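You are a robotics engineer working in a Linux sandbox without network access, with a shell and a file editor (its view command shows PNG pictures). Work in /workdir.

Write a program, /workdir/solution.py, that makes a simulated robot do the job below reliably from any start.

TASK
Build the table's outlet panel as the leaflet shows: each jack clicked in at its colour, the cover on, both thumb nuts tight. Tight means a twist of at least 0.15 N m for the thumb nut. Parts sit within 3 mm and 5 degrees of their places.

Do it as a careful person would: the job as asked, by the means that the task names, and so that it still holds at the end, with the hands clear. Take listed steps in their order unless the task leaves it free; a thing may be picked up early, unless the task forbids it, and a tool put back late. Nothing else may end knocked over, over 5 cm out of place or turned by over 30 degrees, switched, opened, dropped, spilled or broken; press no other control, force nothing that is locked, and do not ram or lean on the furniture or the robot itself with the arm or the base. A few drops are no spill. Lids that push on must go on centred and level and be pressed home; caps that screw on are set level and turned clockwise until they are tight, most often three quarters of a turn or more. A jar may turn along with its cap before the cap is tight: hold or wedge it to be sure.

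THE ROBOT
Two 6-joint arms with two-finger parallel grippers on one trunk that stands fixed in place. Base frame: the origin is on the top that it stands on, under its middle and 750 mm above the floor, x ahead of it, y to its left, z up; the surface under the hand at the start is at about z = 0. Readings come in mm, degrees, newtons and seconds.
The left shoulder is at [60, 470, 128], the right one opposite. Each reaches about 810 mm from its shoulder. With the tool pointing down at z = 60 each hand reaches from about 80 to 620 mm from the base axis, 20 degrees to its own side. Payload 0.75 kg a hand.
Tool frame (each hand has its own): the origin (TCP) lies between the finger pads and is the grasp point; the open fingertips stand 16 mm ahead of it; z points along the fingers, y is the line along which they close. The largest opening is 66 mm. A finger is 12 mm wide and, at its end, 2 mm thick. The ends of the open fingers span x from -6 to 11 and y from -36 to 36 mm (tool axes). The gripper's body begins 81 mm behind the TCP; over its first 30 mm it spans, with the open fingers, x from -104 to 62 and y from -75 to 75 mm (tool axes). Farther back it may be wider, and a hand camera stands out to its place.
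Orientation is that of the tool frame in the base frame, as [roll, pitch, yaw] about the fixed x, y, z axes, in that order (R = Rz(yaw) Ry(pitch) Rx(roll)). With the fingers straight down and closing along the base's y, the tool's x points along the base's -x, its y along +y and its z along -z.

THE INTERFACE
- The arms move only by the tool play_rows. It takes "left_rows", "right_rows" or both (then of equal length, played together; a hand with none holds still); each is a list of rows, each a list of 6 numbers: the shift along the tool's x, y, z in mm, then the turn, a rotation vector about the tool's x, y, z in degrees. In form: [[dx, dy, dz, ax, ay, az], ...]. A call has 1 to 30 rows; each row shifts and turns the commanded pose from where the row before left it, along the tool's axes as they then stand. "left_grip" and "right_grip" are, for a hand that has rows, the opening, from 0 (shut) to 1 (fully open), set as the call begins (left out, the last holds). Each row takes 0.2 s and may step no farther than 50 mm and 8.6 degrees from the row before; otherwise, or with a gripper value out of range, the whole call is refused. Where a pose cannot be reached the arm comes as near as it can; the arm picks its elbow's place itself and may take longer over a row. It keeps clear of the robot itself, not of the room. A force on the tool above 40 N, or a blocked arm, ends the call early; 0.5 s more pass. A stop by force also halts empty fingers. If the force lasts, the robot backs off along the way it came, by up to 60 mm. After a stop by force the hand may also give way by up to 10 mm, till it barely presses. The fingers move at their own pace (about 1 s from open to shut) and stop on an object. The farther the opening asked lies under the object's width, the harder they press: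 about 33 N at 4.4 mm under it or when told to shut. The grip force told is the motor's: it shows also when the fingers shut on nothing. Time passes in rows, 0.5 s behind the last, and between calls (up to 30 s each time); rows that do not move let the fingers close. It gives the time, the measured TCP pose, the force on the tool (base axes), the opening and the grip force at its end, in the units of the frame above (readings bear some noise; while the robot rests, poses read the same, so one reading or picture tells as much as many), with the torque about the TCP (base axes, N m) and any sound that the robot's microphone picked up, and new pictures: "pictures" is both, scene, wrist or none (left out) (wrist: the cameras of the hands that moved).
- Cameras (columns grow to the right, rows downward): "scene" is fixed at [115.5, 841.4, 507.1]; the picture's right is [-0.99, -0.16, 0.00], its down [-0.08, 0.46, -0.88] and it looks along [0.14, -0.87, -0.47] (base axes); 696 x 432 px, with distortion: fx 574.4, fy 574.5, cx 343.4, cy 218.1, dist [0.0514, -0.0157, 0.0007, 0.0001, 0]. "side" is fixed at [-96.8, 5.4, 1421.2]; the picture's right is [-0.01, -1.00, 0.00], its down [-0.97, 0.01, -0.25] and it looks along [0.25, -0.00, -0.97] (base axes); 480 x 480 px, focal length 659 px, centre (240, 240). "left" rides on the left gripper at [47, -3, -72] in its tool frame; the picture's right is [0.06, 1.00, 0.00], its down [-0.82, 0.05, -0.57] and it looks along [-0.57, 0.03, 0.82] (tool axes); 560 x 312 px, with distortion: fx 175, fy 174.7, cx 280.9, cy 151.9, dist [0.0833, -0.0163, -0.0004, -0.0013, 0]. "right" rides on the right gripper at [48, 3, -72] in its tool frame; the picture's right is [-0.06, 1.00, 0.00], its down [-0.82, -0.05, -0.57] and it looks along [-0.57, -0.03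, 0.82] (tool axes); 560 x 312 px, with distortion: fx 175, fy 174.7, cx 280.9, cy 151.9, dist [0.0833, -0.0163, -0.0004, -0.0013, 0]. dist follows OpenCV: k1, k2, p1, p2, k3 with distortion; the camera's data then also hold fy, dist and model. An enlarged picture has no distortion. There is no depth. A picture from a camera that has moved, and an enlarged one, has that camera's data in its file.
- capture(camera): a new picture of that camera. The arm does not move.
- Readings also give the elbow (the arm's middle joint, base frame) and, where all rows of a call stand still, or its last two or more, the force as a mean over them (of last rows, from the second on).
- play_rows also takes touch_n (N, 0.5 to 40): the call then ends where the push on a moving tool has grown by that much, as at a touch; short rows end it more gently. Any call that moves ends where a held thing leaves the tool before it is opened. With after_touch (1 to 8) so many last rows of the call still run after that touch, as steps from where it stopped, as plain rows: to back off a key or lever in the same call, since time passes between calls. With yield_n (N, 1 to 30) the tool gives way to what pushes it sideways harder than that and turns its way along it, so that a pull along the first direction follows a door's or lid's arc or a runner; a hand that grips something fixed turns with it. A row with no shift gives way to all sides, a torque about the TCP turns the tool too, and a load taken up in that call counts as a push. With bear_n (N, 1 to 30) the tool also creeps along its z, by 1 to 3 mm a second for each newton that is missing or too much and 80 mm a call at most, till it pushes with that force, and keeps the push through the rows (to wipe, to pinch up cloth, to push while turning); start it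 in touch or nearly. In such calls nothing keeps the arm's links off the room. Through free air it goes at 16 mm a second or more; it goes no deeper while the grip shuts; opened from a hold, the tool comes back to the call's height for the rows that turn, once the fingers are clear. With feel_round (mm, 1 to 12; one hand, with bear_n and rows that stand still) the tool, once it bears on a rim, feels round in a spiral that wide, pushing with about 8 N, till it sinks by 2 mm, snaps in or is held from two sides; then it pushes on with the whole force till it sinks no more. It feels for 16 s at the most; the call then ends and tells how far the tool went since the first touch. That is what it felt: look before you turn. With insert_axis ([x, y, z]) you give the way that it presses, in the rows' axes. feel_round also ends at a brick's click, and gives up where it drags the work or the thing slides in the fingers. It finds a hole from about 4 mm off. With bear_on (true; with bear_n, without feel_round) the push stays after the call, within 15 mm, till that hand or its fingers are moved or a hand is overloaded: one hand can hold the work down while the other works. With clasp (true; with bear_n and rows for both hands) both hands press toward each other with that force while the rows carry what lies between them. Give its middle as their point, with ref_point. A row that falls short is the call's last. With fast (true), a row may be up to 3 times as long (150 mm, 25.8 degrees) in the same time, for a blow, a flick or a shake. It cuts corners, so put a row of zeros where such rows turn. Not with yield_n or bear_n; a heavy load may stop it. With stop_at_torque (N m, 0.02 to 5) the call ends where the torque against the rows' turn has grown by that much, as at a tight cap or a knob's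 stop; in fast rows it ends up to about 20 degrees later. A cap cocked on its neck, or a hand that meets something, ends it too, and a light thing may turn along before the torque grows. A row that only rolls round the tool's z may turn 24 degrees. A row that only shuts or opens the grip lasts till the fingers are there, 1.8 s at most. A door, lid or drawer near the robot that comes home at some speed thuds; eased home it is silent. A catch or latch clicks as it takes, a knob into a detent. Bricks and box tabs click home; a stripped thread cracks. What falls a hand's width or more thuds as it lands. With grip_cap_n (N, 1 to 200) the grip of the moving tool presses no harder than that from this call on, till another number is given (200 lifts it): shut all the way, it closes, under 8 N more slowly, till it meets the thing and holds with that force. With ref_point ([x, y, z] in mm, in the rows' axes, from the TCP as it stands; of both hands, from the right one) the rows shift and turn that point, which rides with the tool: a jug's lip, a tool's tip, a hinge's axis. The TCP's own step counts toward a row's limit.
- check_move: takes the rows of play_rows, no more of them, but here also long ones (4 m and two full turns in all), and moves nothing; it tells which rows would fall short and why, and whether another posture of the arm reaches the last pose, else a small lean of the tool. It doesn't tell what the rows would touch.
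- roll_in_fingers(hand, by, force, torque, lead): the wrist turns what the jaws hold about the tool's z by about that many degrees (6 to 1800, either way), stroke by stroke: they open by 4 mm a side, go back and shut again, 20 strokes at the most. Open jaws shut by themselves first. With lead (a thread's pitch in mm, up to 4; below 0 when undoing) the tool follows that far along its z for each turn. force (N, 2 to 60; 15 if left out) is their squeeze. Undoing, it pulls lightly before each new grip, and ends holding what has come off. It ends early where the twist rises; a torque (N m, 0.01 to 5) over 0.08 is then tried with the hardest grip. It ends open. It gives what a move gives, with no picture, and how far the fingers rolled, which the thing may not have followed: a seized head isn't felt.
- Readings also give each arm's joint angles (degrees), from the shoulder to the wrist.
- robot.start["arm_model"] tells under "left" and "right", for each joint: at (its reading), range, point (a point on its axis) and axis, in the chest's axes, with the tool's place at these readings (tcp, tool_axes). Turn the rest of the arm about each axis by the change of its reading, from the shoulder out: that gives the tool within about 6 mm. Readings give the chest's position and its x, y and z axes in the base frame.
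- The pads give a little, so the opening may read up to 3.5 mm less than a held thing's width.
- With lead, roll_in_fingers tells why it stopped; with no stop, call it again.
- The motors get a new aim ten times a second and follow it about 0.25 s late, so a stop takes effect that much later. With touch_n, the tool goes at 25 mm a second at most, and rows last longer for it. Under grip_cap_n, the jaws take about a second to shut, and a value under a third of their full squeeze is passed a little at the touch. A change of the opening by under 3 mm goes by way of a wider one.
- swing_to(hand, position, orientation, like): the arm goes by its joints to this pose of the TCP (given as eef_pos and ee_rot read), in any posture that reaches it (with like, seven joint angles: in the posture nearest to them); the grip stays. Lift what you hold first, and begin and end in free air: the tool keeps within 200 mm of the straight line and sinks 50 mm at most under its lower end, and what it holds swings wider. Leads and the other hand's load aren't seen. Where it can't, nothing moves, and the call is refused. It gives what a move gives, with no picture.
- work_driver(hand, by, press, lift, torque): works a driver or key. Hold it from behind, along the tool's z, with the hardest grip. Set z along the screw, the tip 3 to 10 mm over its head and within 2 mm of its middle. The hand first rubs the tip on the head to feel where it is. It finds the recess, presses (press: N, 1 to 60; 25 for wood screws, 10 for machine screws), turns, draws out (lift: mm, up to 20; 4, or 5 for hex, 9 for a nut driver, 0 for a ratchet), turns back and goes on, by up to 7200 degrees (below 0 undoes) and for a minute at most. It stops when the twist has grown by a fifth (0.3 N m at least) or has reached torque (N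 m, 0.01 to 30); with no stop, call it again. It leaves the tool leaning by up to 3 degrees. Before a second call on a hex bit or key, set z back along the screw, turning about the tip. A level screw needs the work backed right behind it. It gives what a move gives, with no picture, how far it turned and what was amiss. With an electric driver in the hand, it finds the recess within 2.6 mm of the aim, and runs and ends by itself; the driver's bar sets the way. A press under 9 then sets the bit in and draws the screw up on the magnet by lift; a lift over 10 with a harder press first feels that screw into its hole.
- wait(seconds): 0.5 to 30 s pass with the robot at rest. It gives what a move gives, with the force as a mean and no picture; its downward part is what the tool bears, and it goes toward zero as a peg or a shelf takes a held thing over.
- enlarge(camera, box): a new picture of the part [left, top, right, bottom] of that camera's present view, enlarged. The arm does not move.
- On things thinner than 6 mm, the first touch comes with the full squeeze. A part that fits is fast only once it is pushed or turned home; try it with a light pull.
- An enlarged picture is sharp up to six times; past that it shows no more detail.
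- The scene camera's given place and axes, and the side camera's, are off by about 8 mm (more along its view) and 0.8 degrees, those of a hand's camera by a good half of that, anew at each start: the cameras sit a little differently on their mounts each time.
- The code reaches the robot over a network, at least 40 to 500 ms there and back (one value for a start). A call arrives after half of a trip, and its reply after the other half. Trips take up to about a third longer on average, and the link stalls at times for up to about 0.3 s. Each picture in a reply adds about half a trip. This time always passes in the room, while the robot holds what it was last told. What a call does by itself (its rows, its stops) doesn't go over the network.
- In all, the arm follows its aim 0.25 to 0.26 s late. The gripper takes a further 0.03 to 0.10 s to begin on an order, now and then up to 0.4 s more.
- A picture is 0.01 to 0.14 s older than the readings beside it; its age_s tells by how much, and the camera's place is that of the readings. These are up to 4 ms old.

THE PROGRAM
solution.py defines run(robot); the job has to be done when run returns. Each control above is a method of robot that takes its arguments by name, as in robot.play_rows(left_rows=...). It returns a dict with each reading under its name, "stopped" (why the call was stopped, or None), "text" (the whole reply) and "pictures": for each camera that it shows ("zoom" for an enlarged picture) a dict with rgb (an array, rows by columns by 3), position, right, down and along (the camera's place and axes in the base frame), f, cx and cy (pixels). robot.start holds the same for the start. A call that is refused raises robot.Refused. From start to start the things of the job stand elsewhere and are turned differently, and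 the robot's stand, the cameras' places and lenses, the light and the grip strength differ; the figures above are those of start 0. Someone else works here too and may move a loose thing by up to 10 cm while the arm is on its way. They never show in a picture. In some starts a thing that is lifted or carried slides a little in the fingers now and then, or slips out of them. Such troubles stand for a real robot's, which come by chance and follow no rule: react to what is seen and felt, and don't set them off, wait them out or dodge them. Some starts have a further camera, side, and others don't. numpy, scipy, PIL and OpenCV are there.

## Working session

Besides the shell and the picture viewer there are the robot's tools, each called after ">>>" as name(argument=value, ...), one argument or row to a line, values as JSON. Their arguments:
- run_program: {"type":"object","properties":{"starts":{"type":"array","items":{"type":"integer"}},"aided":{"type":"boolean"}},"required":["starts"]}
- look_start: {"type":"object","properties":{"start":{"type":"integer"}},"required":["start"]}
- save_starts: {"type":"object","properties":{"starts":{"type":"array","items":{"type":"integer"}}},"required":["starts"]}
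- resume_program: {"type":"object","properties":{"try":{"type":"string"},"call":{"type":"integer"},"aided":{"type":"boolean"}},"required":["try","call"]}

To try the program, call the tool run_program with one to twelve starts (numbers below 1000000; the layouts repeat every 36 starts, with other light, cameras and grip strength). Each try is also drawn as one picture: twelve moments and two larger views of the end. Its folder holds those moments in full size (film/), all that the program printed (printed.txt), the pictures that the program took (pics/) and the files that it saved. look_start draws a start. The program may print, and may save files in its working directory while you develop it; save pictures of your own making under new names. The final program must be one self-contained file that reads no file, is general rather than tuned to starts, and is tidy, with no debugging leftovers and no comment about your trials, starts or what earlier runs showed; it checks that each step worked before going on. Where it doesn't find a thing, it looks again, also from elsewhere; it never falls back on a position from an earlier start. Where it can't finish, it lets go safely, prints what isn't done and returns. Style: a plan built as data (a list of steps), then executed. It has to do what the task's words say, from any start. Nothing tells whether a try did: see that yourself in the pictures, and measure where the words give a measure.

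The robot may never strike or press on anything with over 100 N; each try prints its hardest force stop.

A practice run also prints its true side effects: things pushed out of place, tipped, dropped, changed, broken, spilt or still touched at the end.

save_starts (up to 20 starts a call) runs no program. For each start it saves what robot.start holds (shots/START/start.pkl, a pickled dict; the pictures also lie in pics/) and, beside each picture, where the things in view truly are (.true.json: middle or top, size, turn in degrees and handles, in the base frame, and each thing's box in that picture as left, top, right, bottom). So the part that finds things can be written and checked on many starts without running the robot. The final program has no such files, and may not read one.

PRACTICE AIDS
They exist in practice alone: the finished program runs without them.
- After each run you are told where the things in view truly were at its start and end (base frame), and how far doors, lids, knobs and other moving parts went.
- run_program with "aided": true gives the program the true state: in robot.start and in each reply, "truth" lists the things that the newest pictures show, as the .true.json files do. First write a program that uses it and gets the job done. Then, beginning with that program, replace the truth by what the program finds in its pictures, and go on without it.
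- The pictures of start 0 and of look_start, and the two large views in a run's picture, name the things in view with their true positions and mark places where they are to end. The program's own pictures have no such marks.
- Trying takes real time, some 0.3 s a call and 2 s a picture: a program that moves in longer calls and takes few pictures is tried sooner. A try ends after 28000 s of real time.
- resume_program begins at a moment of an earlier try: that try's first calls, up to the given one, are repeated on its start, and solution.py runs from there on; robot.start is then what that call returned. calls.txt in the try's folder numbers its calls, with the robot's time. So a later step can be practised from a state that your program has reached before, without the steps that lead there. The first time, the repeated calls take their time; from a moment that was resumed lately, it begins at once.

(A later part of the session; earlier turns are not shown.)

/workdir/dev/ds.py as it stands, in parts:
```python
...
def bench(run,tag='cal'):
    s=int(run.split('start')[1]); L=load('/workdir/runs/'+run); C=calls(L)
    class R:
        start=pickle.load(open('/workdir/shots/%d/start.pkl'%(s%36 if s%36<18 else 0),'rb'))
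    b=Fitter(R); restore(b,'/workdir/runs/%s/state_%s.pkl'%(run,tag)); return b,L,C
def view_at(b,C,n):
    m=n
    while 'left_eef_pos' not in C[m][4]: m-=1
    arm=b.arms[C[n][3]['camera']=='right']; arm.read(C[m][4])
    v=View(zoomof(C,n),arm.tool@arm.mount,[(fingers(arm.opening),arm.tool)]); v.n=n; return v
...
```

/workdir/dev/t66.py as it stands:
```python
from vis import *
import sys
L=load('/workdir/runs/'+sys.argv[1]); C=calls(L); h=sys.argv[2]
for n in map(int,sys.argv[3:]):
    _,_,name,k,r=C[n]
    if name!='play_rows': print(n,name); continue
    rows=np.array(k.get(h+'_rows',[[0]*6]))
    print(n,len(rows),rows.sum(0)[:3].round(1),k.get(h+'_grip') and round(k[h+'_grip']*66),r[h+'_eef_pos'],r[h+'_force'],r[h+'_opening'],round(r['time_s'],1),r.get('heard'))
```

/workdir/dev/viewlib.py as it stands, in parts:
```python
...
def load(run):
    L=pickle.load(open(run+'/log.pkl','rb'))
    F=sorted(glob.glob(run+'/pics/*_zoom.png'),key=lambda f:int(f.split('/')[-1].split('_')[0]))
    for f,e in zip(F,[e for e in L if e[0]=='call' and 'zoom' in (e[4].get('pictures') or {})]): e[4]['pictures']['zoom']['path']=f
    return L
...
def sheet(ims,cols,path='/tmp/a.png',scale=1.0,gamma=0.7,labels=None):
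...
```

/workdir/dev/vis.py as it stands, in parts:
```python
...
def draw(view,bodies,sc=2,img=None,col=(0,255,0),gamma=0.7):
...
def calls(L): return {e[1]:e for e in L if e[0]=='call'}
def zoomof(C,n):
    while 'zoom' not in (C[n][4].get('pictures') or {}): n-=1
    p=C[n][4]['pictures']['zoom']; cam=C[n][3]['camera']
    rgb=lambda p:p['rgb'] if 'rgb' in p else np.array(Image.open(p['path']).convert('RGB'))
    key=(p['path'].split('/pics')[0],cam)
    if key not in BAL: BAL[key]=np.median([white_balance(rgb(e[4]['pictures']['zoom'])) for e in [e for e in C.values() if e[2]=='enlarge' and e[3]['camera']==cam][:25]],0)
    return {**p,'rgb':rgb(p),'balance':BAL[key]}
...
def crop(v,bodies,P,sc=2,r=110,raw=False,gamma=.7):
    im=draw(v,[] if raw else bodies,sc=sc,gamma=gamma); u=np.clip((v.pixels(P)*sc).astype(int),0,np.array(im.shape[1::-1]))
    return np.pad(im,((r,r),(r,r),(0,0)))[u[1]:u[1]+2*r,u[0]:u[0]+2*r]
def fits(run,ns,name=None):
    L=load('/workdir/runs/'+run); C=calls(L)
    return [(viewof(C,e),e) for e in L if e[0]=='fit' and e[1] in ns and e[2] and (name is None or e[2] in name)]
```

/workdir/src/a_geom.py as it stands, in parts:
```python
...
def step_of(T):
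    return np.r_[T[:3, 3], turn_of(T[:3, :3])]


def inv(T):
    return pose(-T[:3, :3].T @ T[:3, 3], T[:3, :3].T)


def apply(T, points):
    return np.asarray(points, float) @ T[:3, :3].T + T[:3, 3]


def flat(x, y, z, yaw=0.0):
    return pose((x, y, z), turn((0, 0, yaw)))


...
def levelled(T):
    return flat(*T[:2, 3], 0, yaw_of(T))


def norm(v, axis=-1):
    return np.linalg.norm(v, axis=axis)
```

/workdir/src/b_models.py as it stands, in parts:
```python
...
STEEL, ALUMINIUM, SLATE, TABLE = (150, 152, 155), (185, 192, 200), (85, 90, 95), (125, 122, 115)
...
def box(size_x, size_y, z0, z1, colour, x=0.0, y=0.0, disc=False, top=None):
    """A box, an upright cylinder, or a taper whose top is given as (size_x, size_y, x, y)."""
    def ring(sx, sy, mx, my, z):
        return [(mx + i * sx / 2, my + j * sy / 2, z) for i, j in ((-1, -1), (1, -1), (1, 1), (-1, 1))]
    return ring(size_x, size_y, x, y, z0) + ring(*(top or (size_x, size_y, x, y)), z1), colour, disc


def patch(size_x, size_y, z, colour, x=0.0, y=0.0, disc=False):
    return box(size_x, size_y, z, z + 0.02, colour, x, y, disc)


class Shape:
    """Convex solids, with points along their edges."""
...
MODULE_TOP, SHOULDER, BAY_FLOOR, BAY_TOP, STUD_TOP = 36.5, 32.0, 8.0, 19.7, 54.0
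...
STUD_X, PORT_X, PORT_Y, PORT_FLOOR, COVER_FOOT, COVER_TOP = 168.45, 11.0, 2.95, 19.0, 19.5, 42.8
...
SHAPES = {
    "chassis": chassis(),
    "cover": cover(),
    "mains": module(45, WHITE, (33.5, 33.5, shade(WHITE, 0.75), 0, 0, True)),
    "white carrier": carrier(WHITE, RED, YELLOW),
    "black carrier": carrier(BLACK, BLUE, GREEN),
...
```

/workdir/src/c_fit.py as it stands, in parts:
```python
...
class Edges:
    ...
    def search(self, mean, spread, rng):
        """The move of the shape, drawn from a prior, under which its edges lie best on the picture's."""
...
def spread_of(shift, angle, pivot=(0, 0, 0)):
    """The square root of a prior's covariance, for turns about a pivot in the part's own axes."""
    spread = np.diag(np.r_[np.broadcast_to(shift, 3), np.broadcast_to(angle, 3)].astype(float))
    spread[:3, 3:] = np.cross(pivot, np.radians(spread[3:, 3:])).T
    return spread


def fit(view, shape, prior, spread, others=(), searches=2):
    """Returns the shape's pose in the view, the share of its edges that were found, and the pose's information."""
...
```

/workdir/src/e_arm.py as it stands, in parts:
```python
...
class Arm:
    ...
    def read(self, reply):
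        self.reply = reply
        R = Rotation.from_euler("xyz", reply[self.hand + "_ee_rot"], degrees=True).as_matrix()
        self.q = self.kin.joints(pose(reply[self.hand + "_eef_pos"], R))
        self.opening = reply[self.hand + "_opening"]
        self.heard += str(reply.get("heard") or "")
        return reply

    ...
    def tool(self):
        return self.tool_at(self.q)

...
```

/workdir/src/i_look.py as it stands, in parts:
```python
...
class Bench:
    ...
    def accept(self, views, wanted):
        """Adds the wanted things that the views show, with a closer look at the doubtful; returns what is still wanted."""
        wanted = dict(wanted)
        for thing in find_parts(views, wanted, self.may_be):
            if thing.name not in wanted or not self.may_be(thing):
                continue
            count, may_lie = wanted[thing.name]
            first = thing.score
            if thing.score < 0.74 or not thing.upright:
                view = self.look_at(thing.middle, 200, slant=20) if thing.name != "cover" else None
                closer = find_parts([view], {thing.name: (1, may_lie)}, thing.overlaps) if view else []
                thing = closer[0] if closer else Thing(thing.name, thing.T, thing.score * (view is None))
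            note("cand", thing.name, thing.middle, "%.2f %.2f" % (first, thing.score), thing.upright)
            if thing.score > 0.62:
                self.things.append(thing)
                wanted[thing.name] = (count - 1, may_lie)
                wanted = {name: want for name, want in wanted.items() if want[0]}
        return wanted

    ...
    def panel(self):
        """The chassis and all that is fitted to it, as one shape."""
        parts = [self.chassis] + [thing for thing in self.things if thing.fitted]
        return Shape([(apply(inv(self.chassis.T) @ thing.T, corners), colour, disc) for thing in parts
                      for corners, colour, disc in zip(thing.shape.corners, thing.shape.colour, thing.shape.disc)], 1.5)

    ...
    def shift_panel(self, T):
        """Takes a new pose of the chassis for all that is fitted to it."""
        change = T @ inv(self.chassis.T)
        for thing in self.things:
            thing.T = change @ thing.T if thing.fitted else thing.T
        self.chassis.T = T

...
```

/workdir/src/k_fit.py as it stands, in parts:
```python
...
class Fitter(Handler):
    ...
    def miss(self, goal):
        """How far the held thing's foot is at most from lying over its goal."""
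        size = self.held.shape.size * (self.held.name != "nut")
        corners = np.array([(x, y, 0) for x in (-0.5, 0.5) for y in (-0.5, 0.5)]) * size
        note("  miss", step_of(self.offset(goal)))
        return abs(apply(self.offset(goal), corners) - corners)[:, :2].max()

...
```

View /tmp/a.png

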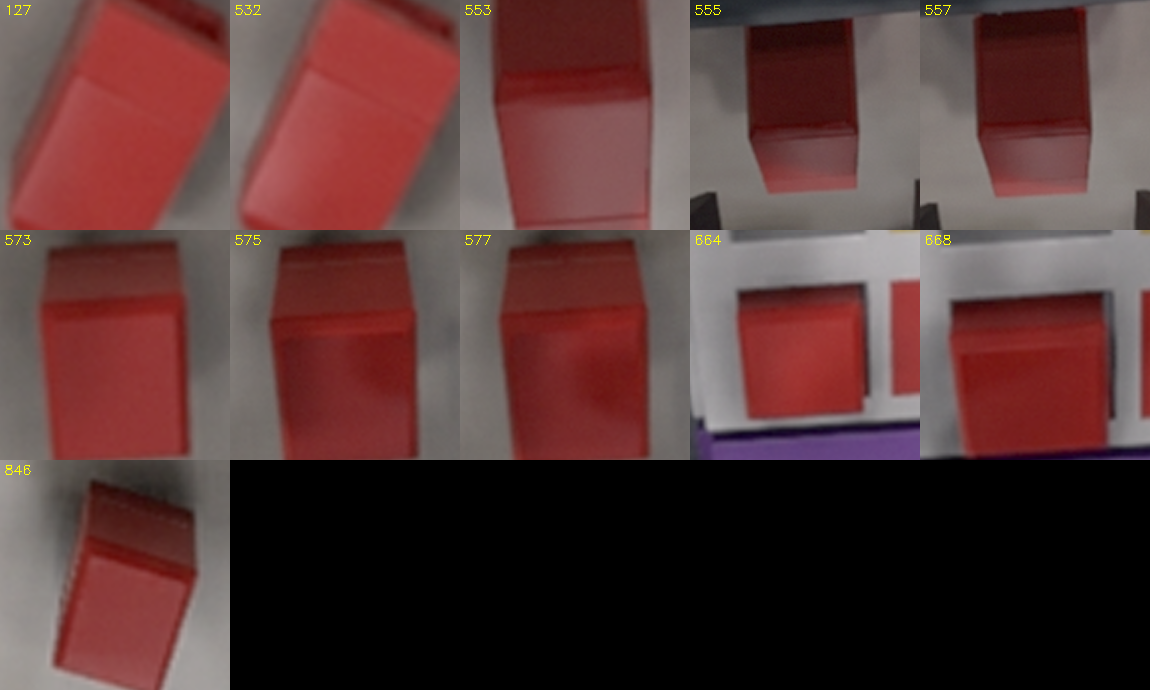

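```bash
cd /workdir/dev; awk '$1>=455 && $1<=500' ../runs/021_start9/notes.txt | cut -c1-170; python3 t66.py 021_start9 left 466 467 468 469 470 471; echo; awk '$1>=635 && $1<=680' ../runs/021_start8/notes.txt | cut -c1-170;  python3 t66.py 021_start8 right 646 647 648 649 650 651 652; ls ../runs/021_start9 | head -30
```

```text
461 761 reloc black carrier 0.85 [-1.4  0.9  0.1 -0.2 -0.3  0.2]
463 764 reloc black carrier 0.81 [ 0.4  0.3  0.5 -0.2 -0.3 -0. ]
463 764 over [-0.   1.5 -1.  -0.2  0.1 -0.3]
465 767 reloc black carrier 0.83 [ 0.1 -0.1  0.1 -0.1 -0.  -0.1]
465 767 over [ 0.7 -0.8 -0.1 -0.   0.2  0.2]
468 772 shut 40.9 42.0 [-0.2 -0.5  1.3 -0.1 -0.   0.2]
470 777 reply play_rows stopped in row 12 (left hand): the held thing left the tool; the commanded pose is now the measured one []
470 777 TROUBLE the left arm was stopped: stopped in row 12 (left hand): the held thing left the tool; the commanded pose is now the measured one
478 789 panel ['0.89', '0.89'] [-0.  -0.   0.1  0.  -0.1 -0. ]
481 799 reloc black carrier 0.29 [ 2.1 -8.6  2.2 -0.1  0.1  4.1]
495 824 cand black carrier [413.  104.   22.6] 0.39 0.49 False
466 6 [12.5 -0.4 21.6] None [498.5, 171.3, 32.3] [1.0, -0.3, 4.2] 56.2 769.2 None
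467 1 [0. 0. 0.] 0.0 [498.9, 171.1, 31.6] [-2.5, 2.1, 3.0] 40.9 771.0 None
468 2 [0. 0. 0.] None [498.9, 171.1, 31.6] [-3.3, 1.7, 2.9] 40.9 772.0 None
469 6 [-37.4   0.4 -52.2] None [499.9, 170.8, 76.9] [1.4, -0.1, -7.6] 40.9 773.8 None
470 30 [-188.1 -251.8   79.7] None [361.9, 57.8, 106.6] [7.9, -9.1, 1.9] 0.0 776.7 None
471 2 [0. 0. 0.] None [361.9, 58.0, 106.3] [8.0, -7.0, 0.7] 0.0 777.7 None

635 1056 down end block [0. 0.] [ 0.2  0.6  0.4  0.3 -0.3  0.3] [1.8, -2.0, 11.0] True
639 1061   chassis 0.78 [-0.1  0.   1.6 -0.2 -0.4  0.3]
639 1061 reloc end block 0.71 [ 0.7  0.3 -0.4  0.1  0.  -0.2]
639 1061 SEATED end block [ 0.7  0.3 -0.4  0.1  0.  -0.2]
639 1061 state 14
639 1061 ROUTE cover right -5 51.0 7 True [405.7 -24.6]
642 1069 reloc cover 0.94 [ 0.2 -1.2 -1.2 -0.5  0.   0.1]
644 1074 reloc cover 0.76 [-0.1  0.8 -0.5  0.3  0.3 -0. ]
646 1077 reloc cover 0.79 [-0.  -0.1  0.4  0.8  0.1 -0.1]
646 1077 over [ 1.4 -0.6 -0.7 -1.   0.2 -0.1]
649 1082 shut 50.1 51.0 [-1.9 -0.8  2.6  0.3 -0.1 -0.1]
651 1085 reply play_rows stopped in row 2 (right hand): the held thing left the tool; the commanded pose is now the measured one []
651 1085 TROUBLE the right arm was stopped: stopped in row 2 (right hand): the held thing left the tool; the commanded pose is now the measured one
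658 1094 panel ['0.90', '0.89'] [-0.9  0.4  0.5 -0.5 -0.2 -0.3]
660 1102 reloc cover 0.33 [-1.   4.8 -1.9 -0.2 -0.1 -0.2]
664 1106 cand cover [288.4 -19.1   9.2] 0.78 0.78 True
664 1106 ROUTE cover right -5 51.0 10 True [406.1 -23.7]
666 1110 reloc cover 0.87 [ 0.5  0.1  2.5  0.1  0.2 -0.2]
668 1113 reloc cover 0.74 [-0.  -0.1 -0.8 -0.1  0.2  0. ]
670 1116 reloc cover 0.63 [-0.  -0.2  1.   0.1  0.2 -0. ]
670 1116 over [ 0.1 -0.1 -0.4  0.1 -0.4  0.2]
673 1120 shut 49.8 51.0 [-0.8  0.9  1.5 -0.  -0.1 -0.3]
680 1128   wide 0.69 0.73 [-0.3 -0.1 -0.5  0.2 -0.3 -0.3]
680 1128   hold 0.73 [0. 0. 0. 0. 0. 0.]
680 1128   chassis 0.82 [ 0.1  0.5  0.1 -0.3 -0.1  0.1]
646 enlarge
647 5 [-5.1  1.4 24.8] None [298.4, -12.4, 20.9] [-0.4, -1.0, 2.4] 66.2 1079.1 None
648 1 [0. 0. 0.] 0.0 [298.0, -13.2, 18.2] [0.5, 1.5, 5.4] 50.1 1080.9 None
649 2 [0. 0. 0.] None [298.0, -13.2, 18.2] [0.5, 1.6, 5.4] 50.1 1081.9 None
650 7 [  7.3   4.5 -62.9] None [298.7, -14.5, 64.2] [1.8, 4.0, -6.2] 50.9 1084.0 None
651 2 [  2.7   0.9 -30.2] None [299.7, -13.1, 84.0] [0.2, 0.7, 4.3] 0.0 1085.2 None
652 2 [0. 0. 0.] None [299.7, -13.2, 83.5] [-0.5, 1.0, 4.2] 0.0 1086.2 None
calls.txt
film
film.png
log.pkl
notes.txt
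pics
printed.txt
solution.py
state_0.pkl
state_1.pkl
state_2.pkl
state_3.pkl
state_4.pkl
state_5.pkl
state_6.pkl
state_7.pkl
state_cal.pkl
```

```bash
cd /workdir/dev; cat > t81.py <<'E'
from vis import *
import re
for d in sorted(glob.glob('/workdir/runs/02[01]_start*')):
    out=[]; name=None; first=True
    for l in open(d+'/notes.txt'):
        w=l.split()
        if len(w)<3: continue
        if w[2]=='ROUTE': name=' '.join(w[3:5])
        if w[2]=='wide':
            v=np.array(re.search(r'\[(.*)\]',l)[1].split(),float)
            if float(w[4])>float(w[3])+0.02 and (norm(v[:3])>1.5 or norm(v[3:])>2): out.append('%s %s %s>%s %s'%(w[0],name[:9],w[3],w[4],v.round().astype(int).tolist()))
    print(d.split('/')[-1],' | '.join(out))
E
python3 t81.py | cut -c1-700
```

```text
020_start0 516 red jack 0.66>0.97 [1, 0, 2, 0, -2, 0] | 551 yellow ja 0.78>0.98 [-1, 0, 4, 0, -1, 0] | 661 end block 0.43>0.87 [2, 0, 2, 0, -4, 0]
020_start1 150 barrier l 0.93>0.98 [0, -4, 0, 0, 0, 0] | 270 charger l 0.39>0.96 [2, 0, -7, 0, -3, 0] | 384 white car 0.48>0.90 [0, -1, -4, 1, 0, 0] | 554 green jac 0.72>0.94 [0, 0, -2, 0, -1, 0]
020_start2 286 barrier r 0.72>0.76 [0, 0, 1, -2, 0, 0] | 778 red jack 0.66>0.92 [1, 0, 2, 0, 0, 0] | 1064 end block 0.61>0.93 [-1, 0, 1, 0, 3, 0]
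020_start3 224 barrier l 0.76>0.87 [1, 0, 1, 0, -4, -1] | 727 cover rig 0.57>0.65 [0, 0, -1, 0, 2, 0]
020_start4 149 barrier l 0.87>0.91 [0, -2, 3, -1, 0, 0] | 259 fuse left 0.33>0.98 [1, 0, -3, 0, -2, 0] | 403 black car 0.42>0.96 [0, 0, -5, 0, 1, 0] | 468 red jack 0.92>0.96 [1, 0, 1, 0, 0, 0]
020_start5 148 barrier l 0.78>0.81 [0, -4, 0, -3, 0, 0] | 241 barrier l 0.74>0.78 [0, 2, 1, 1, 0, 0] | 251 barrier l 0.73>0.78 [0, 0, 0, 2, 0, 0] | 453 blank rig 0.73>0.80 [-2, 0, 1, 0, 1, 0] | 586 black car 0.57>0.92 [-1, 0, 0, 0, 6, 0] | 620 black car 0.61>0.90 [-1, 0, 0, 0, 4, 0] | 659 black car 0.45>0.93 [-3, 0, 1, 0, 12, 1] | 666 black car 0.23>0.37 [0, 0, 4, 0, -3, 0] | 943 cover rig 0.42>0.61 [0, 0, 0, 0, 4, 0] | 955 cover rig 0.46>0.60 [0, 0, 0, 0, 2, 0]
021_start10 
021_start11 229 barrier l 0.82>0.89 [-2, 0, 0, 0, 4, 0] | 275 mains lef 0.16>0.28 [0, 0, -2, 0, 0, 0] | 282 mains lef 0.24>0.93 [0, 0, -6, 0, 0, 0] | 372 video lef 0.81>0.96 [2, 0, 1, 0, -2, 0] | 567 red jack 0.64>0.70 [0, -1, -5, 5, 0, 0] | 676 red jack 0.35>0.68 [1, 0, -5, 0, 0, 0] | 731 red jack 0.40>0.70 [-1, 0, -5, 0, 0, 0]
021_start12 263 barrier l 0.56>0.87 [0, 0, -5, 0, 1, 0]
021_start13 174 barrier r 0.75>0.93 [0, -2, -7, 0, 0, 0] | 323 charger r 0.59>0.97 [0, 0, -3, 0, 1, 0] | 390 blank lef 0.48>0.83 [0, 0, -4, -1, 0, 0] | 525 red jack 0.65>0.91 [-2, 0, 2, 0, 1, 0]
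021_start14 143 barrier l 0.83>0.96 [3, 0, 1, 0, -4, 0] | 419 red jack 0.71>0.90 [0, 0, -2, 0, -2, 0] | 447 yellow ja 0.93>0.98 [2, 0, 3, 0, 0, 0] | 499 blue jack 0.71>0.95 [0, 0, -2, 0, -1, 0]
021_start6 275 barrier l 0.76>0.80 [0, -1, -2, 1, 0, 0]
021_start7 231 barrier l 0.65>0.91 [3, 0, 1, 0, -7, 0] | 253 barrier l 0.75>0.94 [-5, 0, 2, 0, 10, 0] | 581 yellow ja 0.88>0.94 [-1, 0, 2, 0, -1, 0] | 638 green jac 0.44>0.96 [-3, 0, 5, 0, 0, 0] | 1096 nut left 0.52>0.90 [1, -1, 1, 0, 0, 0] | 1132 nut left 0.40>0.56 [-4, 2, 0, 0, 0, 0] | 1194 nut left 0.34>0.57 [-1, -3, 0, 0, 0, 0] | 1213 nut left 0.69>0.74 [1, 1, 1, 0, 0, 0] | 1251 nut left 0.59>0.73 [-1, -1, 1, 0, 0, 0] | 1291 nut left 0.63>0.69 [0, 0, 2, 0, 0, 0] | 1388 nut left 0.55>0.94 [1, 1, 1, 0, 0, 0] | 1466 nut left 0.61>0.70 [-1, 0, 1, 0, 0, 0] | 1489 nut left 0.71>0.78 [-1, 0, 2, 0, 0, 0]
021_start8 295 video rig 0.57>0.93 [0, 0, -3, 0, 0, 0] | 368 white car 0.12>0.40 [0, 4, -2, -1, 0, 0] | 402 white car 0.45>0.96 [1, 0, -4, 0, -1, 0] | 543 green jac 0.67>0.97 [-2, 0, 4, 0, 0, 0] | 565 end block 0.47>0.95 [0, 0, -4, 0, 1, 0]
021_start9 147 barrier l 0.81>0.96 [-1, 0, 0, 0, 2, 0] | 189 barrier r 0.78>0.83 [0, -2, -1, 1, 0, 0] | 283 fuse righ 0.44>0.93 [1, 0, -5, 0, -3, 0] | 400 blank rig 0.20>0.87 [0, 0, -5, 0, 0, 0]
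```

```bash
cd /workdir/dev; cat > t82.py <<'E'
from vis import *
ims=[];lab=[]; best={}
for v,e in fits('021_start9',range(481,660),['black carrier']):
    T=e[5][0]
    if norm(apply(T,(0,0,18))[:2]-(414,106))<15 and e[5][1]>best.get(e[1],(0,))[0]: best[e[1]]=(e[5][1],v,T)
print([(n,round(b[0],2)) for n,b in best.items()])
L=load('/workdir/runs/021_start9'); C=calls(L)
for n in (481,495):
    ims.append(zoomof(C,n)['rgb']); lab.append(n)
for n,(f,v,T) in list(best.items())[:2]:
    ims.append(draw(v,[(SHAPES['black carrier'],T)],sc=1,gamma=1)); lab.append('%d %.2f'%(n,f)); print(T.round(2))
sheet(ims,2,labels=lab,gamma=.6,scale=1.1)
E
python3 t82.py; cat ds.py; cat t73.py
```

```text
[(485, np.float64(0.46)), (492, np.float64(0.7)), (495, np.float64(0.69))]
[[ -0.     0.02  -1.   429.43]
 [  0.    -1.    -0.02 118.51]
 [ -1.    -0.     0.    26.45]
 [  0.     0.     0.     1.  ]]
[[ -0.    -0.04   1.   401.97]
 [  0.     1.     0.04 102.01]
 [ -1.     0.    -0.    25.77]
 [  0.     0.     0.     1.  ]]
from vis import *
import os
cv2.setNumThreads(1)
exec(open('/workdir/src/z_plan.py').read())
_src=open('/workdir/dev/logger.py').read(); exec(_src[_src.index('def restore'):])
def bench(run,tag='cal'):
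    s=int(run.split('start')[1]); L=load('/workdir/runs/'+run); C=calls(L)
    class R:
        start=pickle.load(open('/workdir/shots/%d/start.pkl'%(s%36 if s%36<18 else 0),'rb'))
    b=Fitter(R); restore(b,'/workdir/runs/%s/state_%s.pkl'%(run,tag)); return b,L,C
def view_at(b,C,n):
    m=n
    while 'left_eef_pos' not in C[m][4]: m-=1
    arm=b.arms[C[n][3]['camera']=='right']; arm.read(C[m][4])
    v=View(zoomof(C,n),arm.tool@arm.mount,[(fingers(arm.opening),arm.tool)]); v.n=n; return v
def wide_views(b,C,lo,hi):
    return [view_at(b,C,n) for n in C if lo<=n<=hi and C[n][2]=='enlarge' and tuple(C[n][3]['box'])==tuple(map(float,WIDE_BOX))]
def first_survey(run):
    b,L,C=bench(run); n=int([l for l in open('/workdir/runs/'+run+'/notes.txt') if ' cand ' in l][0].split()[0])
    V=wide_views(b,C,0,n); V=[v for v in V if norm(v.on_plane(v.centre,20)-v.camera[:3,3])>280]
    s=int(run.split('start')[1]); tr=truth(s); off=b.chassis.T[:3,3]-tr[0][1][:3,3]; off[2]=0
    return b,C,V,[(n,pose(off)@T,t) for n,T,t in tr[1:]]
RUNS=['020_start%d'%s for s in range(6)]+['021_start%d'%s for s in range(6,15)]
from ds import *
import sys,time
GREEN_AT={0:(197,-317),1:(103,-275),3:(365,-359),4:(318,-349),5:(158,-295),6:(116,-321),7:(257,-357),8:(296,-310),9:(169,-351),11:(193,-176),13:(71,-322),14:(122,-350)}
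for run in sys.argv[1:]:
    b,C,V,tr=first_survey(run); t0=time.time(); s=int(run.split('start')[1])
    tr+=[(t.name,t.T,0) for t in b.things if t.name=='nut']+([('green jack',flat(*GREEN_AT[s],0),0)] if s in GREEN_AT else [])
    names=[p.part for p in PLAN]; b.things=[]
    wanted={name:(names.count(name),"jack" in name) for name in SHAPES if name in names}
    F=find_parts(V,wanted,b.may_be); good=[];bad=[];seen=set()
    for t in F:
        d,i=min((norm((t.middle-Thing(m,T).middle)[:2]),i) for i,(m,T,_) in enumerate(tr)); m=tr[i][0]
        tag='%s%s %.2f'%(t.name.replace(' ','')[:6],'' if t.upright else 'L',t.score)
        if d<14 and m==t.name: good.append((t.score,tag)); seen.add(i)
        else: bad.append((t.score,tag+('='+m[:5] if d<15 else '(%d,%d)'%tuple(t.middle[:2]))))
    print(s,'low:',', '.join(g[1] for g in sorted(good)[:3]),'| MISS',[(m,T[:2,3].round().astype(int).tolist()) for i,(m,T,_) in enumerate(tr) if i not in seen],'| false:',', '.join(g[1] for g in sorted(bad)[::-1][:2]),flush=True)
```

View /tmp/a.png

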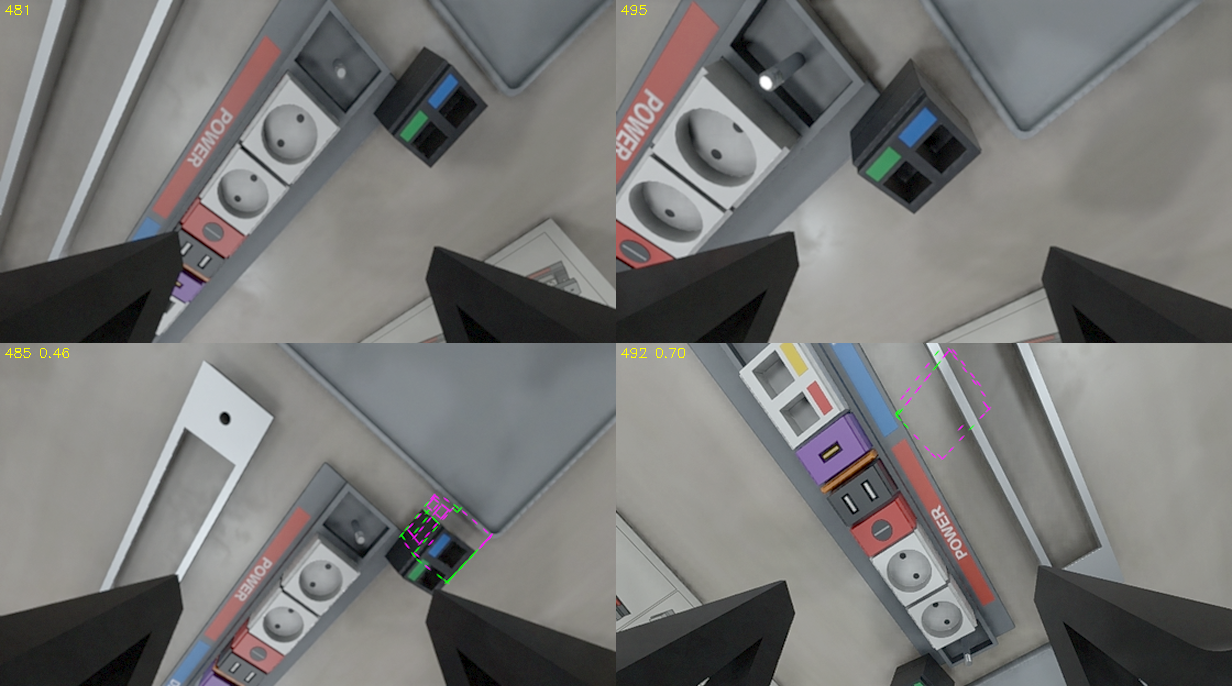

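```bash
cd /workdir/dev; awk '$1>=1000 && $1<=1135' ../runs/021_start7/notes.txt | grep -v "chassis 0\|  hold" | cut -c1-190 | head -70; python3 t66.py 021_start7 right 1014 1015 1016 1017 1018 1019 1020
```

```text
1005 2088 regrip 2 [-0.3  0.8  0.1] 0.85 1.8
1009 2097 reply play_rows stopped in row 3 (right hand): the torque grew by the amount asked; the commanded pose is now the measured one []
1009 2097 twist -152.0 [-0.4  2.   5.4] [-3.8, -1.8, -6.0] -15.0 stopped in row 3 (right hand): the torque grew by the amount
1012 2102 state 16
1012 2102 ROUTE nut right 0 24.1 6 False [170.   0.]
1016 2115 reloc nut 0.67 [-0.7  1.7  0.1 -0.  -0.   0. ]
1018 2119 reloc nut 0.58 [-0.2  0.3  1.1  0.   0.  -0. ]
1018 2119 over [-0.7 -0.5 -1.   0.3  0.1  0.2]
1019 2122 reply play_rows stopped in row 7 (right hand): the force on the tool passed its limit at 50 N (the readings are from after the stop); the commanded pose is now the measured one []
1019 2122 TROUBLE the right arm was stopped: stopped in row 7 (right hand): the force on the tool passed its limit at 50 N (the readings are from after the stop); the commanded pose is now t
1026 2135 panel ['0.85', '0.85'] [-0.1 -0.8  1.  -0.4 -0.2 -0.1]
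1028 2151 reloc nut 0.67 [ 2.  -1.3 -0.3 -0.   0.   0. ]
1028 2151 ROUTE nut right 0 24.1 1 False [170.   0.]
1030 2162 reloc nut 0.55 [-1.2 -0.4  2.6 -0.  -0.  -0. ]
1032 2166 reloc nut 0.63 [ 0.3 -0.1 -0.  -0.1 -0.  -0. ]
1032 2166 over [ 1.1  0.4 -0.5 -0.2  0.2 -0.1]
1033 2170 level 6.5 5.7 [-4.1, -2.3, 24.6]
1035 2173 reloc nut 0.58 [-0.1  0.1  0.3 -0.  -0.  -0. ]
1035 2173 over [-0.5  0.3  0.2  0.1 -0.1 -0.1]
1038 2179 shut 23.4 24.1 [ 1.1  0.4  0.6 -0.2  0.2  0.2]
1045 2190   wide 0.75 0.76 [ 0.5 -1.1 -1.   0.   0.  -0. ]
1046 2194 set [-0.3  0.8  1.2  0.5 -0.3  0. ]
1049 2199 ROUTE nut left 0 24.1 4 True [327.9 100.3]
1052 2209 reloc nut 0.83 [ 0.6 -0.3  1.4 -0.   0.  -0. ]
1054 2213 reloc nut 0.73 [-0.3  0.5  0.4 -0.  -0.  -0. ]
1054 2213 over [ 0.9  0.1 -2.3  0.1 -0.   0.4]
1055 2217 level 0.3 1.8 [-0.5, 0.3, 12.3]
1057 2220 reloc nut 0.75 [-0.7 -0.6  0.5 -0.  -0.  -0. ]
1057 2220 over [ 1.6  0.9 -2.   0.2  0.2  0.1]
1059 2224 reloc nut 0.72 [ 0.4 -0.1  1.7 -0.  -0.  -0. ]
1059 2224 over [ 1.  -1.3  0.2 -0.1 -0.1 -0.1]
1061 2228 reloc nut 0.70 [-0.9  1.3  1.1 -0.  -0.1 -0. ]
1061 2228 over [-1.   0.7  0.3 -0.1  0.  -0. ]
1063 2231 reloc nut 0.71 [-0.5  0.3  1.   0.  -0.  -0. ]
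1063 2231 over [-0.8  0.6  0.1  0.   0.  -0. ]
1066 2237 shut 23.7 24.1 [-0.4  0.5  0.2  0.   0.1 -0. ]
1073 2250   wide 0.94 0.94 [-0.   0.  -0.2 -0.  -0.   0. ]
1079 2259   wide 0.93 0.94 [-0.1  0.1 -0.1 -0.   0.   0. ]
1081 2264   miss [-0.1  0.  10.4  0.2 -0.  -0.2]
1082 2267 down nut [0. 0.] [-1.4 -0.8  4.4 -0.1  0.3 -0.3] [1.9, -4.2, 13.6] True
1085 2281 twist 154.5 [ 3.5 -3.8 10.8] [-2.2, 1.3, 9.8] 10.0 
1087 2285 THREAD 5.0 -0.3 6.9
1096 2306   wide 0.52 0.90 [ 1.4 -0.6  1.2 -0.  -0.   0. ]
1098 2310   miss [-0.   0.4  9.8  0.2 -0.1  0.1]
1099 2314 down nut [0.3 0. ] [-0.1  0.7  2.4  0.4  0.  -0.1] [2.0, -3.8, 12.0] True
1102 2328 twist 154.0 [-5.2 10.2  0.8] [1.5, 1.9, -1.1] 4.0 
1104 2332 THREAD 10.8 -1.0 6.9
1113 2353   wide 0.46 0.42 [-2.1  1.1  0.6  0.  -0.  -0. ]
1113 2353 down nut [ 0.6 -0.3] [-0.4  2.  16.2  0.3  0.2  0. ] [1.3, -1.1, 4.4] None
1118 2361   wide 0.42 0.42 [-2.2  1.1  0.8  0.  -0.  -0. ]
1118 2361 down nut [ 0.6 -0.3] [ 1.7 -1.2 13.3 -0.3  0.1 -0.4] [0.1, -0.9, 3.5] None
1123 2370   wide 0.45 0.42 [-2.2  1.1  0.7  0.  -0.  -0. ]
1123 2370 down nut [ 0.6 -0.3] [ 0.6 -0.7 15.4 -0.  -0.2  0.3] [1.0, -1.9, 4.7] None
1124 2373 TROUBLE the nut does not go in
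1132 2388   wide 0.40 0.56 [-3.8  2.  -0.1  0.  -0.  -0. ]
1133 2392 set [-0.8  0.7 -1.4 -0.3  0.1  0.1]
1014 swing_to
1015 10 [ 44.  155.   32.4] 58 [323.8, -397.0, 84.8] [0.0, 0.3, 5.3] 58.1 2114.7 None
1016 enlarge
1017 8 [ 2.3 -0.5 43.1] 38 [324.5, -395.7, 42.6] [0.2, 0.6, 5.0] 38.0 2118.7 None
1018 enlarge
1019 7 [ 3.4  0.2 27.5] None [324.8, -396.9, 22.4] [-4.0, -1.3, 6.2] 38.0 2122.5 None
1020 2 [0. 0. 0.] None [325.3, -396.6, 22.3] [-0.1, 0.1, 1.0] 36.0 2123.9 None
```

```bash
cd /workdir/dev; awk '$1>=1135 && $1<=1590' ../runs/021_start7/notes.txt | grep "down\|twist\|THREAD\|TROUBLE\|shut" | cut -c1-110 | awk '{$2="";print}' | head -42; cat > t83.py <<'E'
from vis import *
ims=[];lab=[]; seen=set()
for v,e in fits('021_start7',(1018,1032,1081,1098,1113,1163,1170,1194,1196,1213,1215,1251,1253,1578,1580,1582,1584),['nut']):
    if e[1] in seen: continue
    seen.add(e[1]); T=e[5][0]; P=apply(T,(0,0,8))
    ims.append(crop(v,[],P,sc=2,r=140,raw=True)); lab.append(e[1])
sheet(ims[:12],4,gamma=1,labels=lab)
E
python3 t83.py
```

```text
1164  shut 23.4 24.1 [ 1.2 0.3 1.9 -0.2 0.4 -0.2]
1180  down nut [0. 0.] [-1.6 0.7 4.5 0.6 0.3 0.2] [2.2, -1.7, 15.6] True
1183  twist 153.8 [ 5. -10.1 4. ] [-4.3, 0.1, 10.0] 17.0
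1185  THREAD 12.1 0.3 7.0
1199  down nut [0. 0.] [ 0.6 1.7 1.9 0.4 0.1 -0.2] [3.3, -5.1, 10.5] True
1202  twist 153.7 [ 6.8 -7.3 2.7] [-6.9, 5.3, 6.6] 20.0
1204  THREAD 12.2 0.3 7.0
1218  down nut [ 0. -0.3] [-0.6 0.2 2.4 0.3 0.2 -0.2] [2.0, -1.0, 11.2] True
1221  twist 154.3 [ 6.1 -7.7 3.1] [-6.7, 3.1, 9.4] 11.0
1223  THREAD 11.3 -0.1 7.0
1237  down nut [ 0.3 -0.3] [ 0.8 -0.2 0.3 0. -0.1 -0.2] [1.5, -1.6, 6.5] True
1240  twist 153.7 [ 5.1 -8.3 1.4] [-5.7, 3.0, 11.1] 18.0
1242  THREAD 11.8 -0.5 7.0
1258  down nut [-0.6 -1.2] [-1.5 -2.1 -0.6 0.1 0.1 -0.1] [0.9, -1.9, 6.4] True
1261  twist 154.1 [ 3.4 -9. 0.1] [-9.6, 8.5, 8.6] 25.0
1263  THREAD 12.9 -0.9 7.0
1277  down nut [-0.3 -0.9] [-2.5 -0.4 0.3 0.1 0.5 0.2] [2.6, -1.2, 6.2] True
1280  twist 153.8 [ 4.1 -8.6 0.7] [-3.9, 0.8, 14.0] 18.0
1282  THREAD 12.6 0.3 7.0
1296  down nut [-0.3 -0.9] [-2.2 -1.4 1.2 0.3 0.2 -0. ] [4.0, -5.9, 10.4] True
1299  twist 154.1 [ 3.8 -8.4 0.6] [-2.6, 0.1, 11.8] 24.0
1301  THREAD 12.0 -0.1 7.0
1313  down nut [ 0. -0.9] [ 0.2 -0.4 2.4 -0. -0.2 0.1] [2.4, -3.1, 13.5] True
1316  twist 153.7 [ 3.9 -8.3 0.5] [-3.3, 1.8, 13.6] 21.0
1318  THREAD 11.3 0.2 7.0
1321  TROUBLE the nut does not go in
1352  shut 23.2 24.1 [-0.3 1.1 2.1 0. 0.1 -0. ]
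1374  down nut [0. 0.] [-0.5 -1.8 4.6 -0.8 0.3 -0.3] [2.1, -2.6, 13.9] True
1377  twist 154.3 [ 4.9 -8.6 4.9] [-5.8, 2.1, 8.5] 18.0
1379  THREAD 9.9 0.2 7.1
1391  down nut [0. 0.] [ 0.7 -1. 3.3 -0.3 0. 0.1] [0.6, -1.4, 11.5] True
1394  twist 154.3 [ 4.9 -4.7 5.8] [-4.1, 3.5, 8.8] 8.0
1396  THREAD 7.5 0.3 7.1
1412  down nut [0. 0.3] [ 0.5 -0.6 -0.4 -0.2 0.1 -0.1] [2.6, -3.2, 7.5] True
1415  twist 154.8 [ 6.3 -4.5 5.9] [-5.6, 4.9, 8.7] 4.0
1417  THREAD 8.1 -0.9 7.1
1433  down nut [-0.3 0.3] [-0.7 -0.3 -0.2 0.1 -0.2 0.1] [0.6, -1.9, 5.0] True
1436  twist 153.7 [ 3.7 -9.7 0.8] [-5.1, 2.7, 11.0] 27.0
1438  THREAD 11.9 -0.1 7.1
1452  down nut [0.6 0.9] [ 2.1 0.1 -0.6 -0.3 -0.3 0.1] [-0.1, -0.1, 7.4] True
1455  twist 154.6 [-1. -0.6 -0. ] [-5.3, 5.4, 4.1] 5.0
1457  THREAD 3.2 -0.2 7.1
```

View /tmp/a.png

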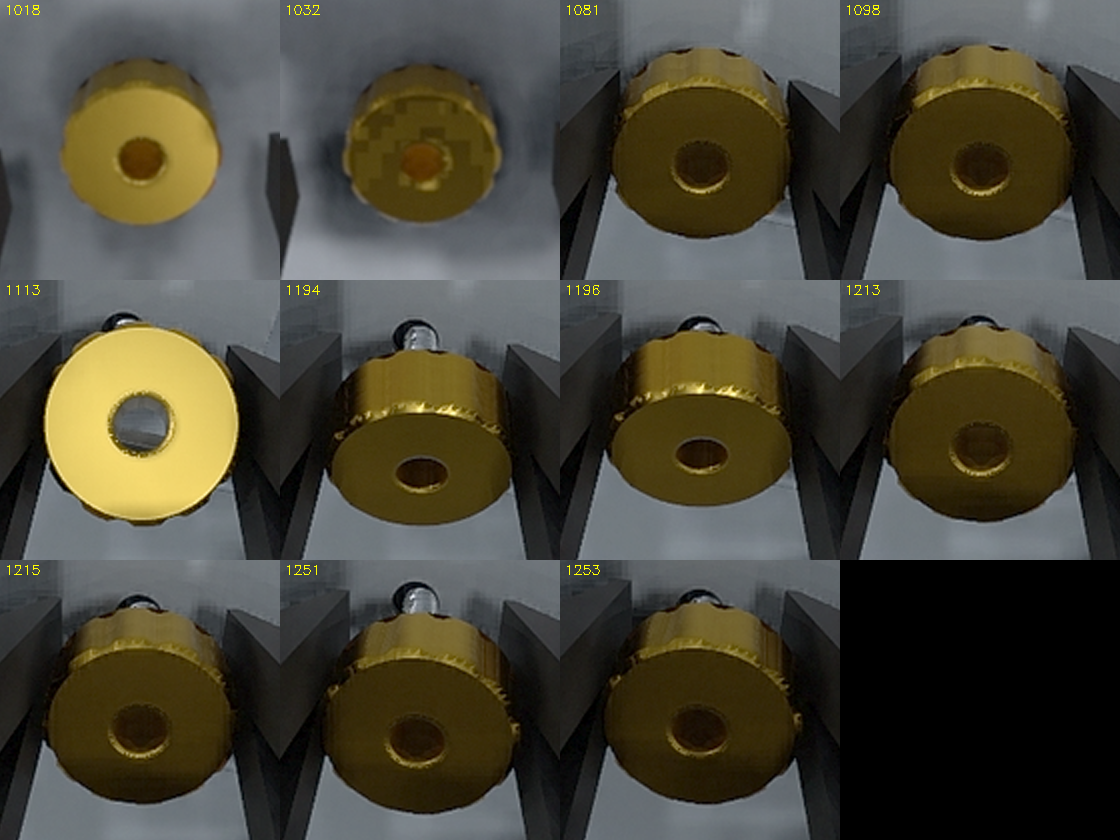

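```bash
cd /workdir/dev; cat > t84.py <<'E'
import glob,re
for d in sorted(glob.glob('/workdir/runs/0[12][019]_start*')):
    try: Ls=open(d+'/notes.txt').read().split('\n')
    except: continue
    n=0; ch=None; miss=''; hand=''
    for l in Ls:
        w=l.split()
        if len(w)<4: continue
        v=lambda:' '.join(re.search(r'\[(.*?)\]',l)[1].split())
        if w[2]=='ROUTE' and w[3]=='nut': hand=w[4]; n=0
        if w[2]=='miss': miss=v()
        if w[2]=='chassis' and '[' in l: ch=w[3]+' '+v()
        if w[2]=='down' and w[3]=='nut':
            n+=1
            if n==1: print(d[-11:],w[0],hand[0],'| ch',ch,'| miss',' '.join(miss.split()[:3]),'| down',' '.join(re.findall(r'\[(.*?)\]',l)[1].split()[:3]),'F',re.findall(r'\[(.*?)\]',l)[2].split()[-1],end=' ')
        if w[2]=='THREAD' and n==1: print('|',*w[3:5])
E
python3 t84.py
```

```text
/020_start0 862 r | ch 0.81 0.1 -0.5 1.8 -0.1 0.1 0. | miss -0.5 0.4 9. | down -2.5 -0.7 3.5 F 11.0 | 2.9 0.1
/020_start0 1094 l | ch 0.84 0.1 -0. 0.7 1. -0. 0.1 | miss 0.3 -0.1 10. | down -0.5 0.2 -0.5 F 7.3 | 0.4 7.5
/020_start1 716 r | ch 0.75 0.1 0.1 1.2 0.3 -0.1 -0. | miss -0.6 0.6 9.9 | down -0.2 -0.1 -0.7 F 4.8 | 0.5 8.5
/020_start1 905 l | ch 0.97 0.2 0.1 0.6 1. -0.1 0. | miss 0. -0.4 10.1 | down 0.2 0.3 -0. F 6.5 | 1.5 8.6
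/020_start2 1144 r | ch 0.70 -0.2 0.2 1.6 0.4 0. 0. | miss 1. -1.1 9.2 | down 1.5 0.8 4. F 14.3 | 1.9 8.9
/020_start3 765 r | ch 0.80 -0.4 0.3 -1.2 0. -0.4 0.1 | miss -0.3 -0.5 8.5 | down -0.2 -1.2 1. F 8.4 | 1.3 9.4
/020_start3 952 l | ch 0.82 0.1 -0.3 0.7 0.2 -0. 0. | miss 0.1 -0. 11.4 | down 0.5 -0.7 -0. F 5.5 | 0.5 3.7
/020_start4 748 r | ch 0.64 -0.4 0.1 -0.5 0.1 -0. -0.1 | miss 0.6 -0. 12.2 | down 0.6 -1.4 0.6 F 10.5 | 1.7 8.9
/020_start4 950 l | ch 0.84 0.1 -0.3 0.8 1. -0.4 -0. | miss 0.2 -0.2 9.6 | down -0.2 -0.2 0.6 F 6.1 | 0.1 7.8
/020_start5 1002 r | ch 0.70 -0. -0.1 -1.2 0.2 0. -0. | miss -0.6 -0.6 10.8 | down -0.1 -0.2 2.1 F 13.1 | 0.4 8.1
/020_start5 1195 l | ch 0.84 0.1 0.2 1. 0.4 -0.1 0.1 | miss -0.6 0.1 8.9 | down 0.3 0.2 -0.4 F 8.5 | 0.1 7.5
/021_start7 875 r | ch 0.72 -0.1 -0.3 2.4 0.2 0.3 0.1 | miss 0. 0.9 9.9 | down 0.5 1.4 3.3 F 13.4 | 0.7 9.4
/021_start7 1082 l | ch 0.80 0.2 -0. 1.5 -0.1 -0.3 -0. | miss -0.1 0. 10.4 | down -1.4 -0.8 4.4 F 13.6 | 5.0 -0.3
/021_start7 1180 l | ch 0.62 -0.1 -0.4 0.4 -0.2 -0.1 -0. | miss -0.6 0.6 10. | down -1.6 0.7 4.5 F 15.6 | 12.1 0.3
/021_start7 1374 l | ch 0.74 -0.2 -0.1 0.2 -0.4 0. 0. | miss -0.7 0.1 10.9 | down -0.5 -1.8 4.6 F 13.9 | 9.9 0.2
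/021_start7 1605 l | ch 0.89 0.1 0.2 0.7 0.2 -0.1 -0. | miss 0.5 -0.2 10.1 | down 0.1 0.5 -0.4 F 8.5 | 0.4 8.1
/021_start8 720 r | ch 0.85 -0.2 0. 1. 0.3 0.2 -0. | miss -0.1 -0. 9.8 | down -0.4 0.8 3.7 F 10.9 | 0.4 8.9
/021_start8 910 l | ch 0.88 -0. 0.1 1. 0.2 -0.1 0.1 | miss -0.1 0.4 9.9 | down -0.4 0.1 -0.2 F 7.7 | 0.3 8.0
```

```bash
cd /workdir/dev; cat > t85.py <<'E'
from ds import *
import re
STUD=Shape([box(6,6,COVER_TOP-2,STUD_TOP-.8,STEEL,disc=True),patch(4.2,4.2,STUD_TOP+.2,ALUMINIUM,disc=True)],0.7)
ims=[];lab=[]
for run in ['020_start%d'%s for s in (0,1,3,4,5)]+['021_start7','021_start8']:
    b,L,C=bench(run,'15'); Ls=open('/workdir/runs/'+run+'/notes.txt').read().split('\n'); n=0
    for l in Ls:
        w=l.split()
        if len(w)<4: continue
        if w[2]=='ROUTE' and w[3]=='nut': n=0; wides=[]
        if w[2]=='wide' and 'wides' in dir(): wides.append(int(w[0]))
        if w[2]=='down' and w[3]=='nut':
            n+=1
            if n>1: continue
            near=wides[-1]; far=max(k for k in C if k<near and C[k][2]=='enlarge')
            e=[e for e in L if e[0]=='fit' and e[1]==near and e[2] in(None,'chassis') ][0]; T0=e[5][0]
            v=view_at(b,C,far); b.shift_panel(levelled(T0)); arm=b.arms[C[far][3]['camera']=='right']
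            below=apply(inv(T0),arm.tool[:3,3])*(1,1,0)
            en=[e for e in L if e[0]=='fit' and e[1]==near and e[2]=='nut'][0]
            nut=(SHAPES['nut'],v.camera@inv(en[3])@en[5][0])
            T,f,_=fit(v,b.panel(),levelled(T0),spread_of((1.5,1.5,1.5),(.3,.3,.3),below),[nut])
            S=T@flat(np.sign(below[0])*STUD_X,0,0)
            S2,f2,_=fit(v,STUD,S,spread_of((.8,.8,.3),.01),[nut],searches=1)
            print(run,w[0],arm.hand[0],'%.2f %.2f'%(f,f2),step_of(inv(S)@S2)[:3].round(1),re.findall(r'\[(.*?)\]',l)[1].split()[:3])
            ims.append(crop(v,[(STUD,S)],apply(S,(0,0,47)),sc=5,r=110)); lab.append(run[-1]+' '+w[0])
sheet(ims[:18],6,gamma=1,labels=lab,scale=.9)
E
python3 t85.py
```

```text
020_start0 862 r 0.73 0.76 [-0.4 -0.4  0. ] ['-2.5', '-0.7', '3.5']
020_start0 1094 l 0.84 0.61 [ 0.2  0.1 -0. ] ['-0.5', '0.2', '-0.5']
020_start1 716 r 0.70 0.66 [ 0.   0.4 -0. ] ['-0.2', '-0.1', '-0.7']
020_start1 905 l 0.91 0.72 [-0.4  0.2  0. ] ['0.2', '0.3', '-0.']
020_start3 765 r 0.67 0.89 [ 0.4  0.4 -0. ] ['-0.2', '-1.2', '1.']
020_start3 952 l 0.84 0.75 [ 0.5 -0.7 -0. ] ['0.5', '-0.7', '-0.']
020_start4 748 r 0.56 0.79 [-0.1  0.7 -0. ] ['0.6', '-1.4', '0.6']
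020_start4 950 l 0.86 0.70 [-0.4  0.6  0. ] ['-0.2', '-0.2', '0.6']
020_start5 1002 r 0.60 0.84 [-0.2 -0.5  0. ] ['-0.1', '-0.2', '2.1']
020_start5 1195 l 0.85 0.58 [ 0.  -0.7  0. ] ['0.3', '0.2', '-0.4']
021_start7 875 r 0.71 0.59 [ 0.  -0.5  0. ] ['0.5', '1.4', '3.3']
021_start7 1082 l 0.84 0.64 [ 0.3 -0.6 -0. ] ['-1.4', '-0.8', '4.4']
021_start7 1180 l 0.78 0.76 [ 0.2 -0.6 -0. ] ['-1.6', '0.7', '4.5']
021_start7 1374 l 0.68 0.65 [ 0.  -0.7  0. ] ['-0.5', '-1.8', '4.6']
021_start7 1605 l 0.81 0.83 [ 0.2 -0.4 -0. ] ['0.1', '0.5', '-0.4']
021_start8 720 r 0.76 0.83 [-0.6 -0.1 -0. ] ['-0.4', '0.8', '3.7']
021_start8 910 l 0.83 0.67 [-0.5 -0.2  0. ] ['-0.4', '0.1', '-0.2']
```

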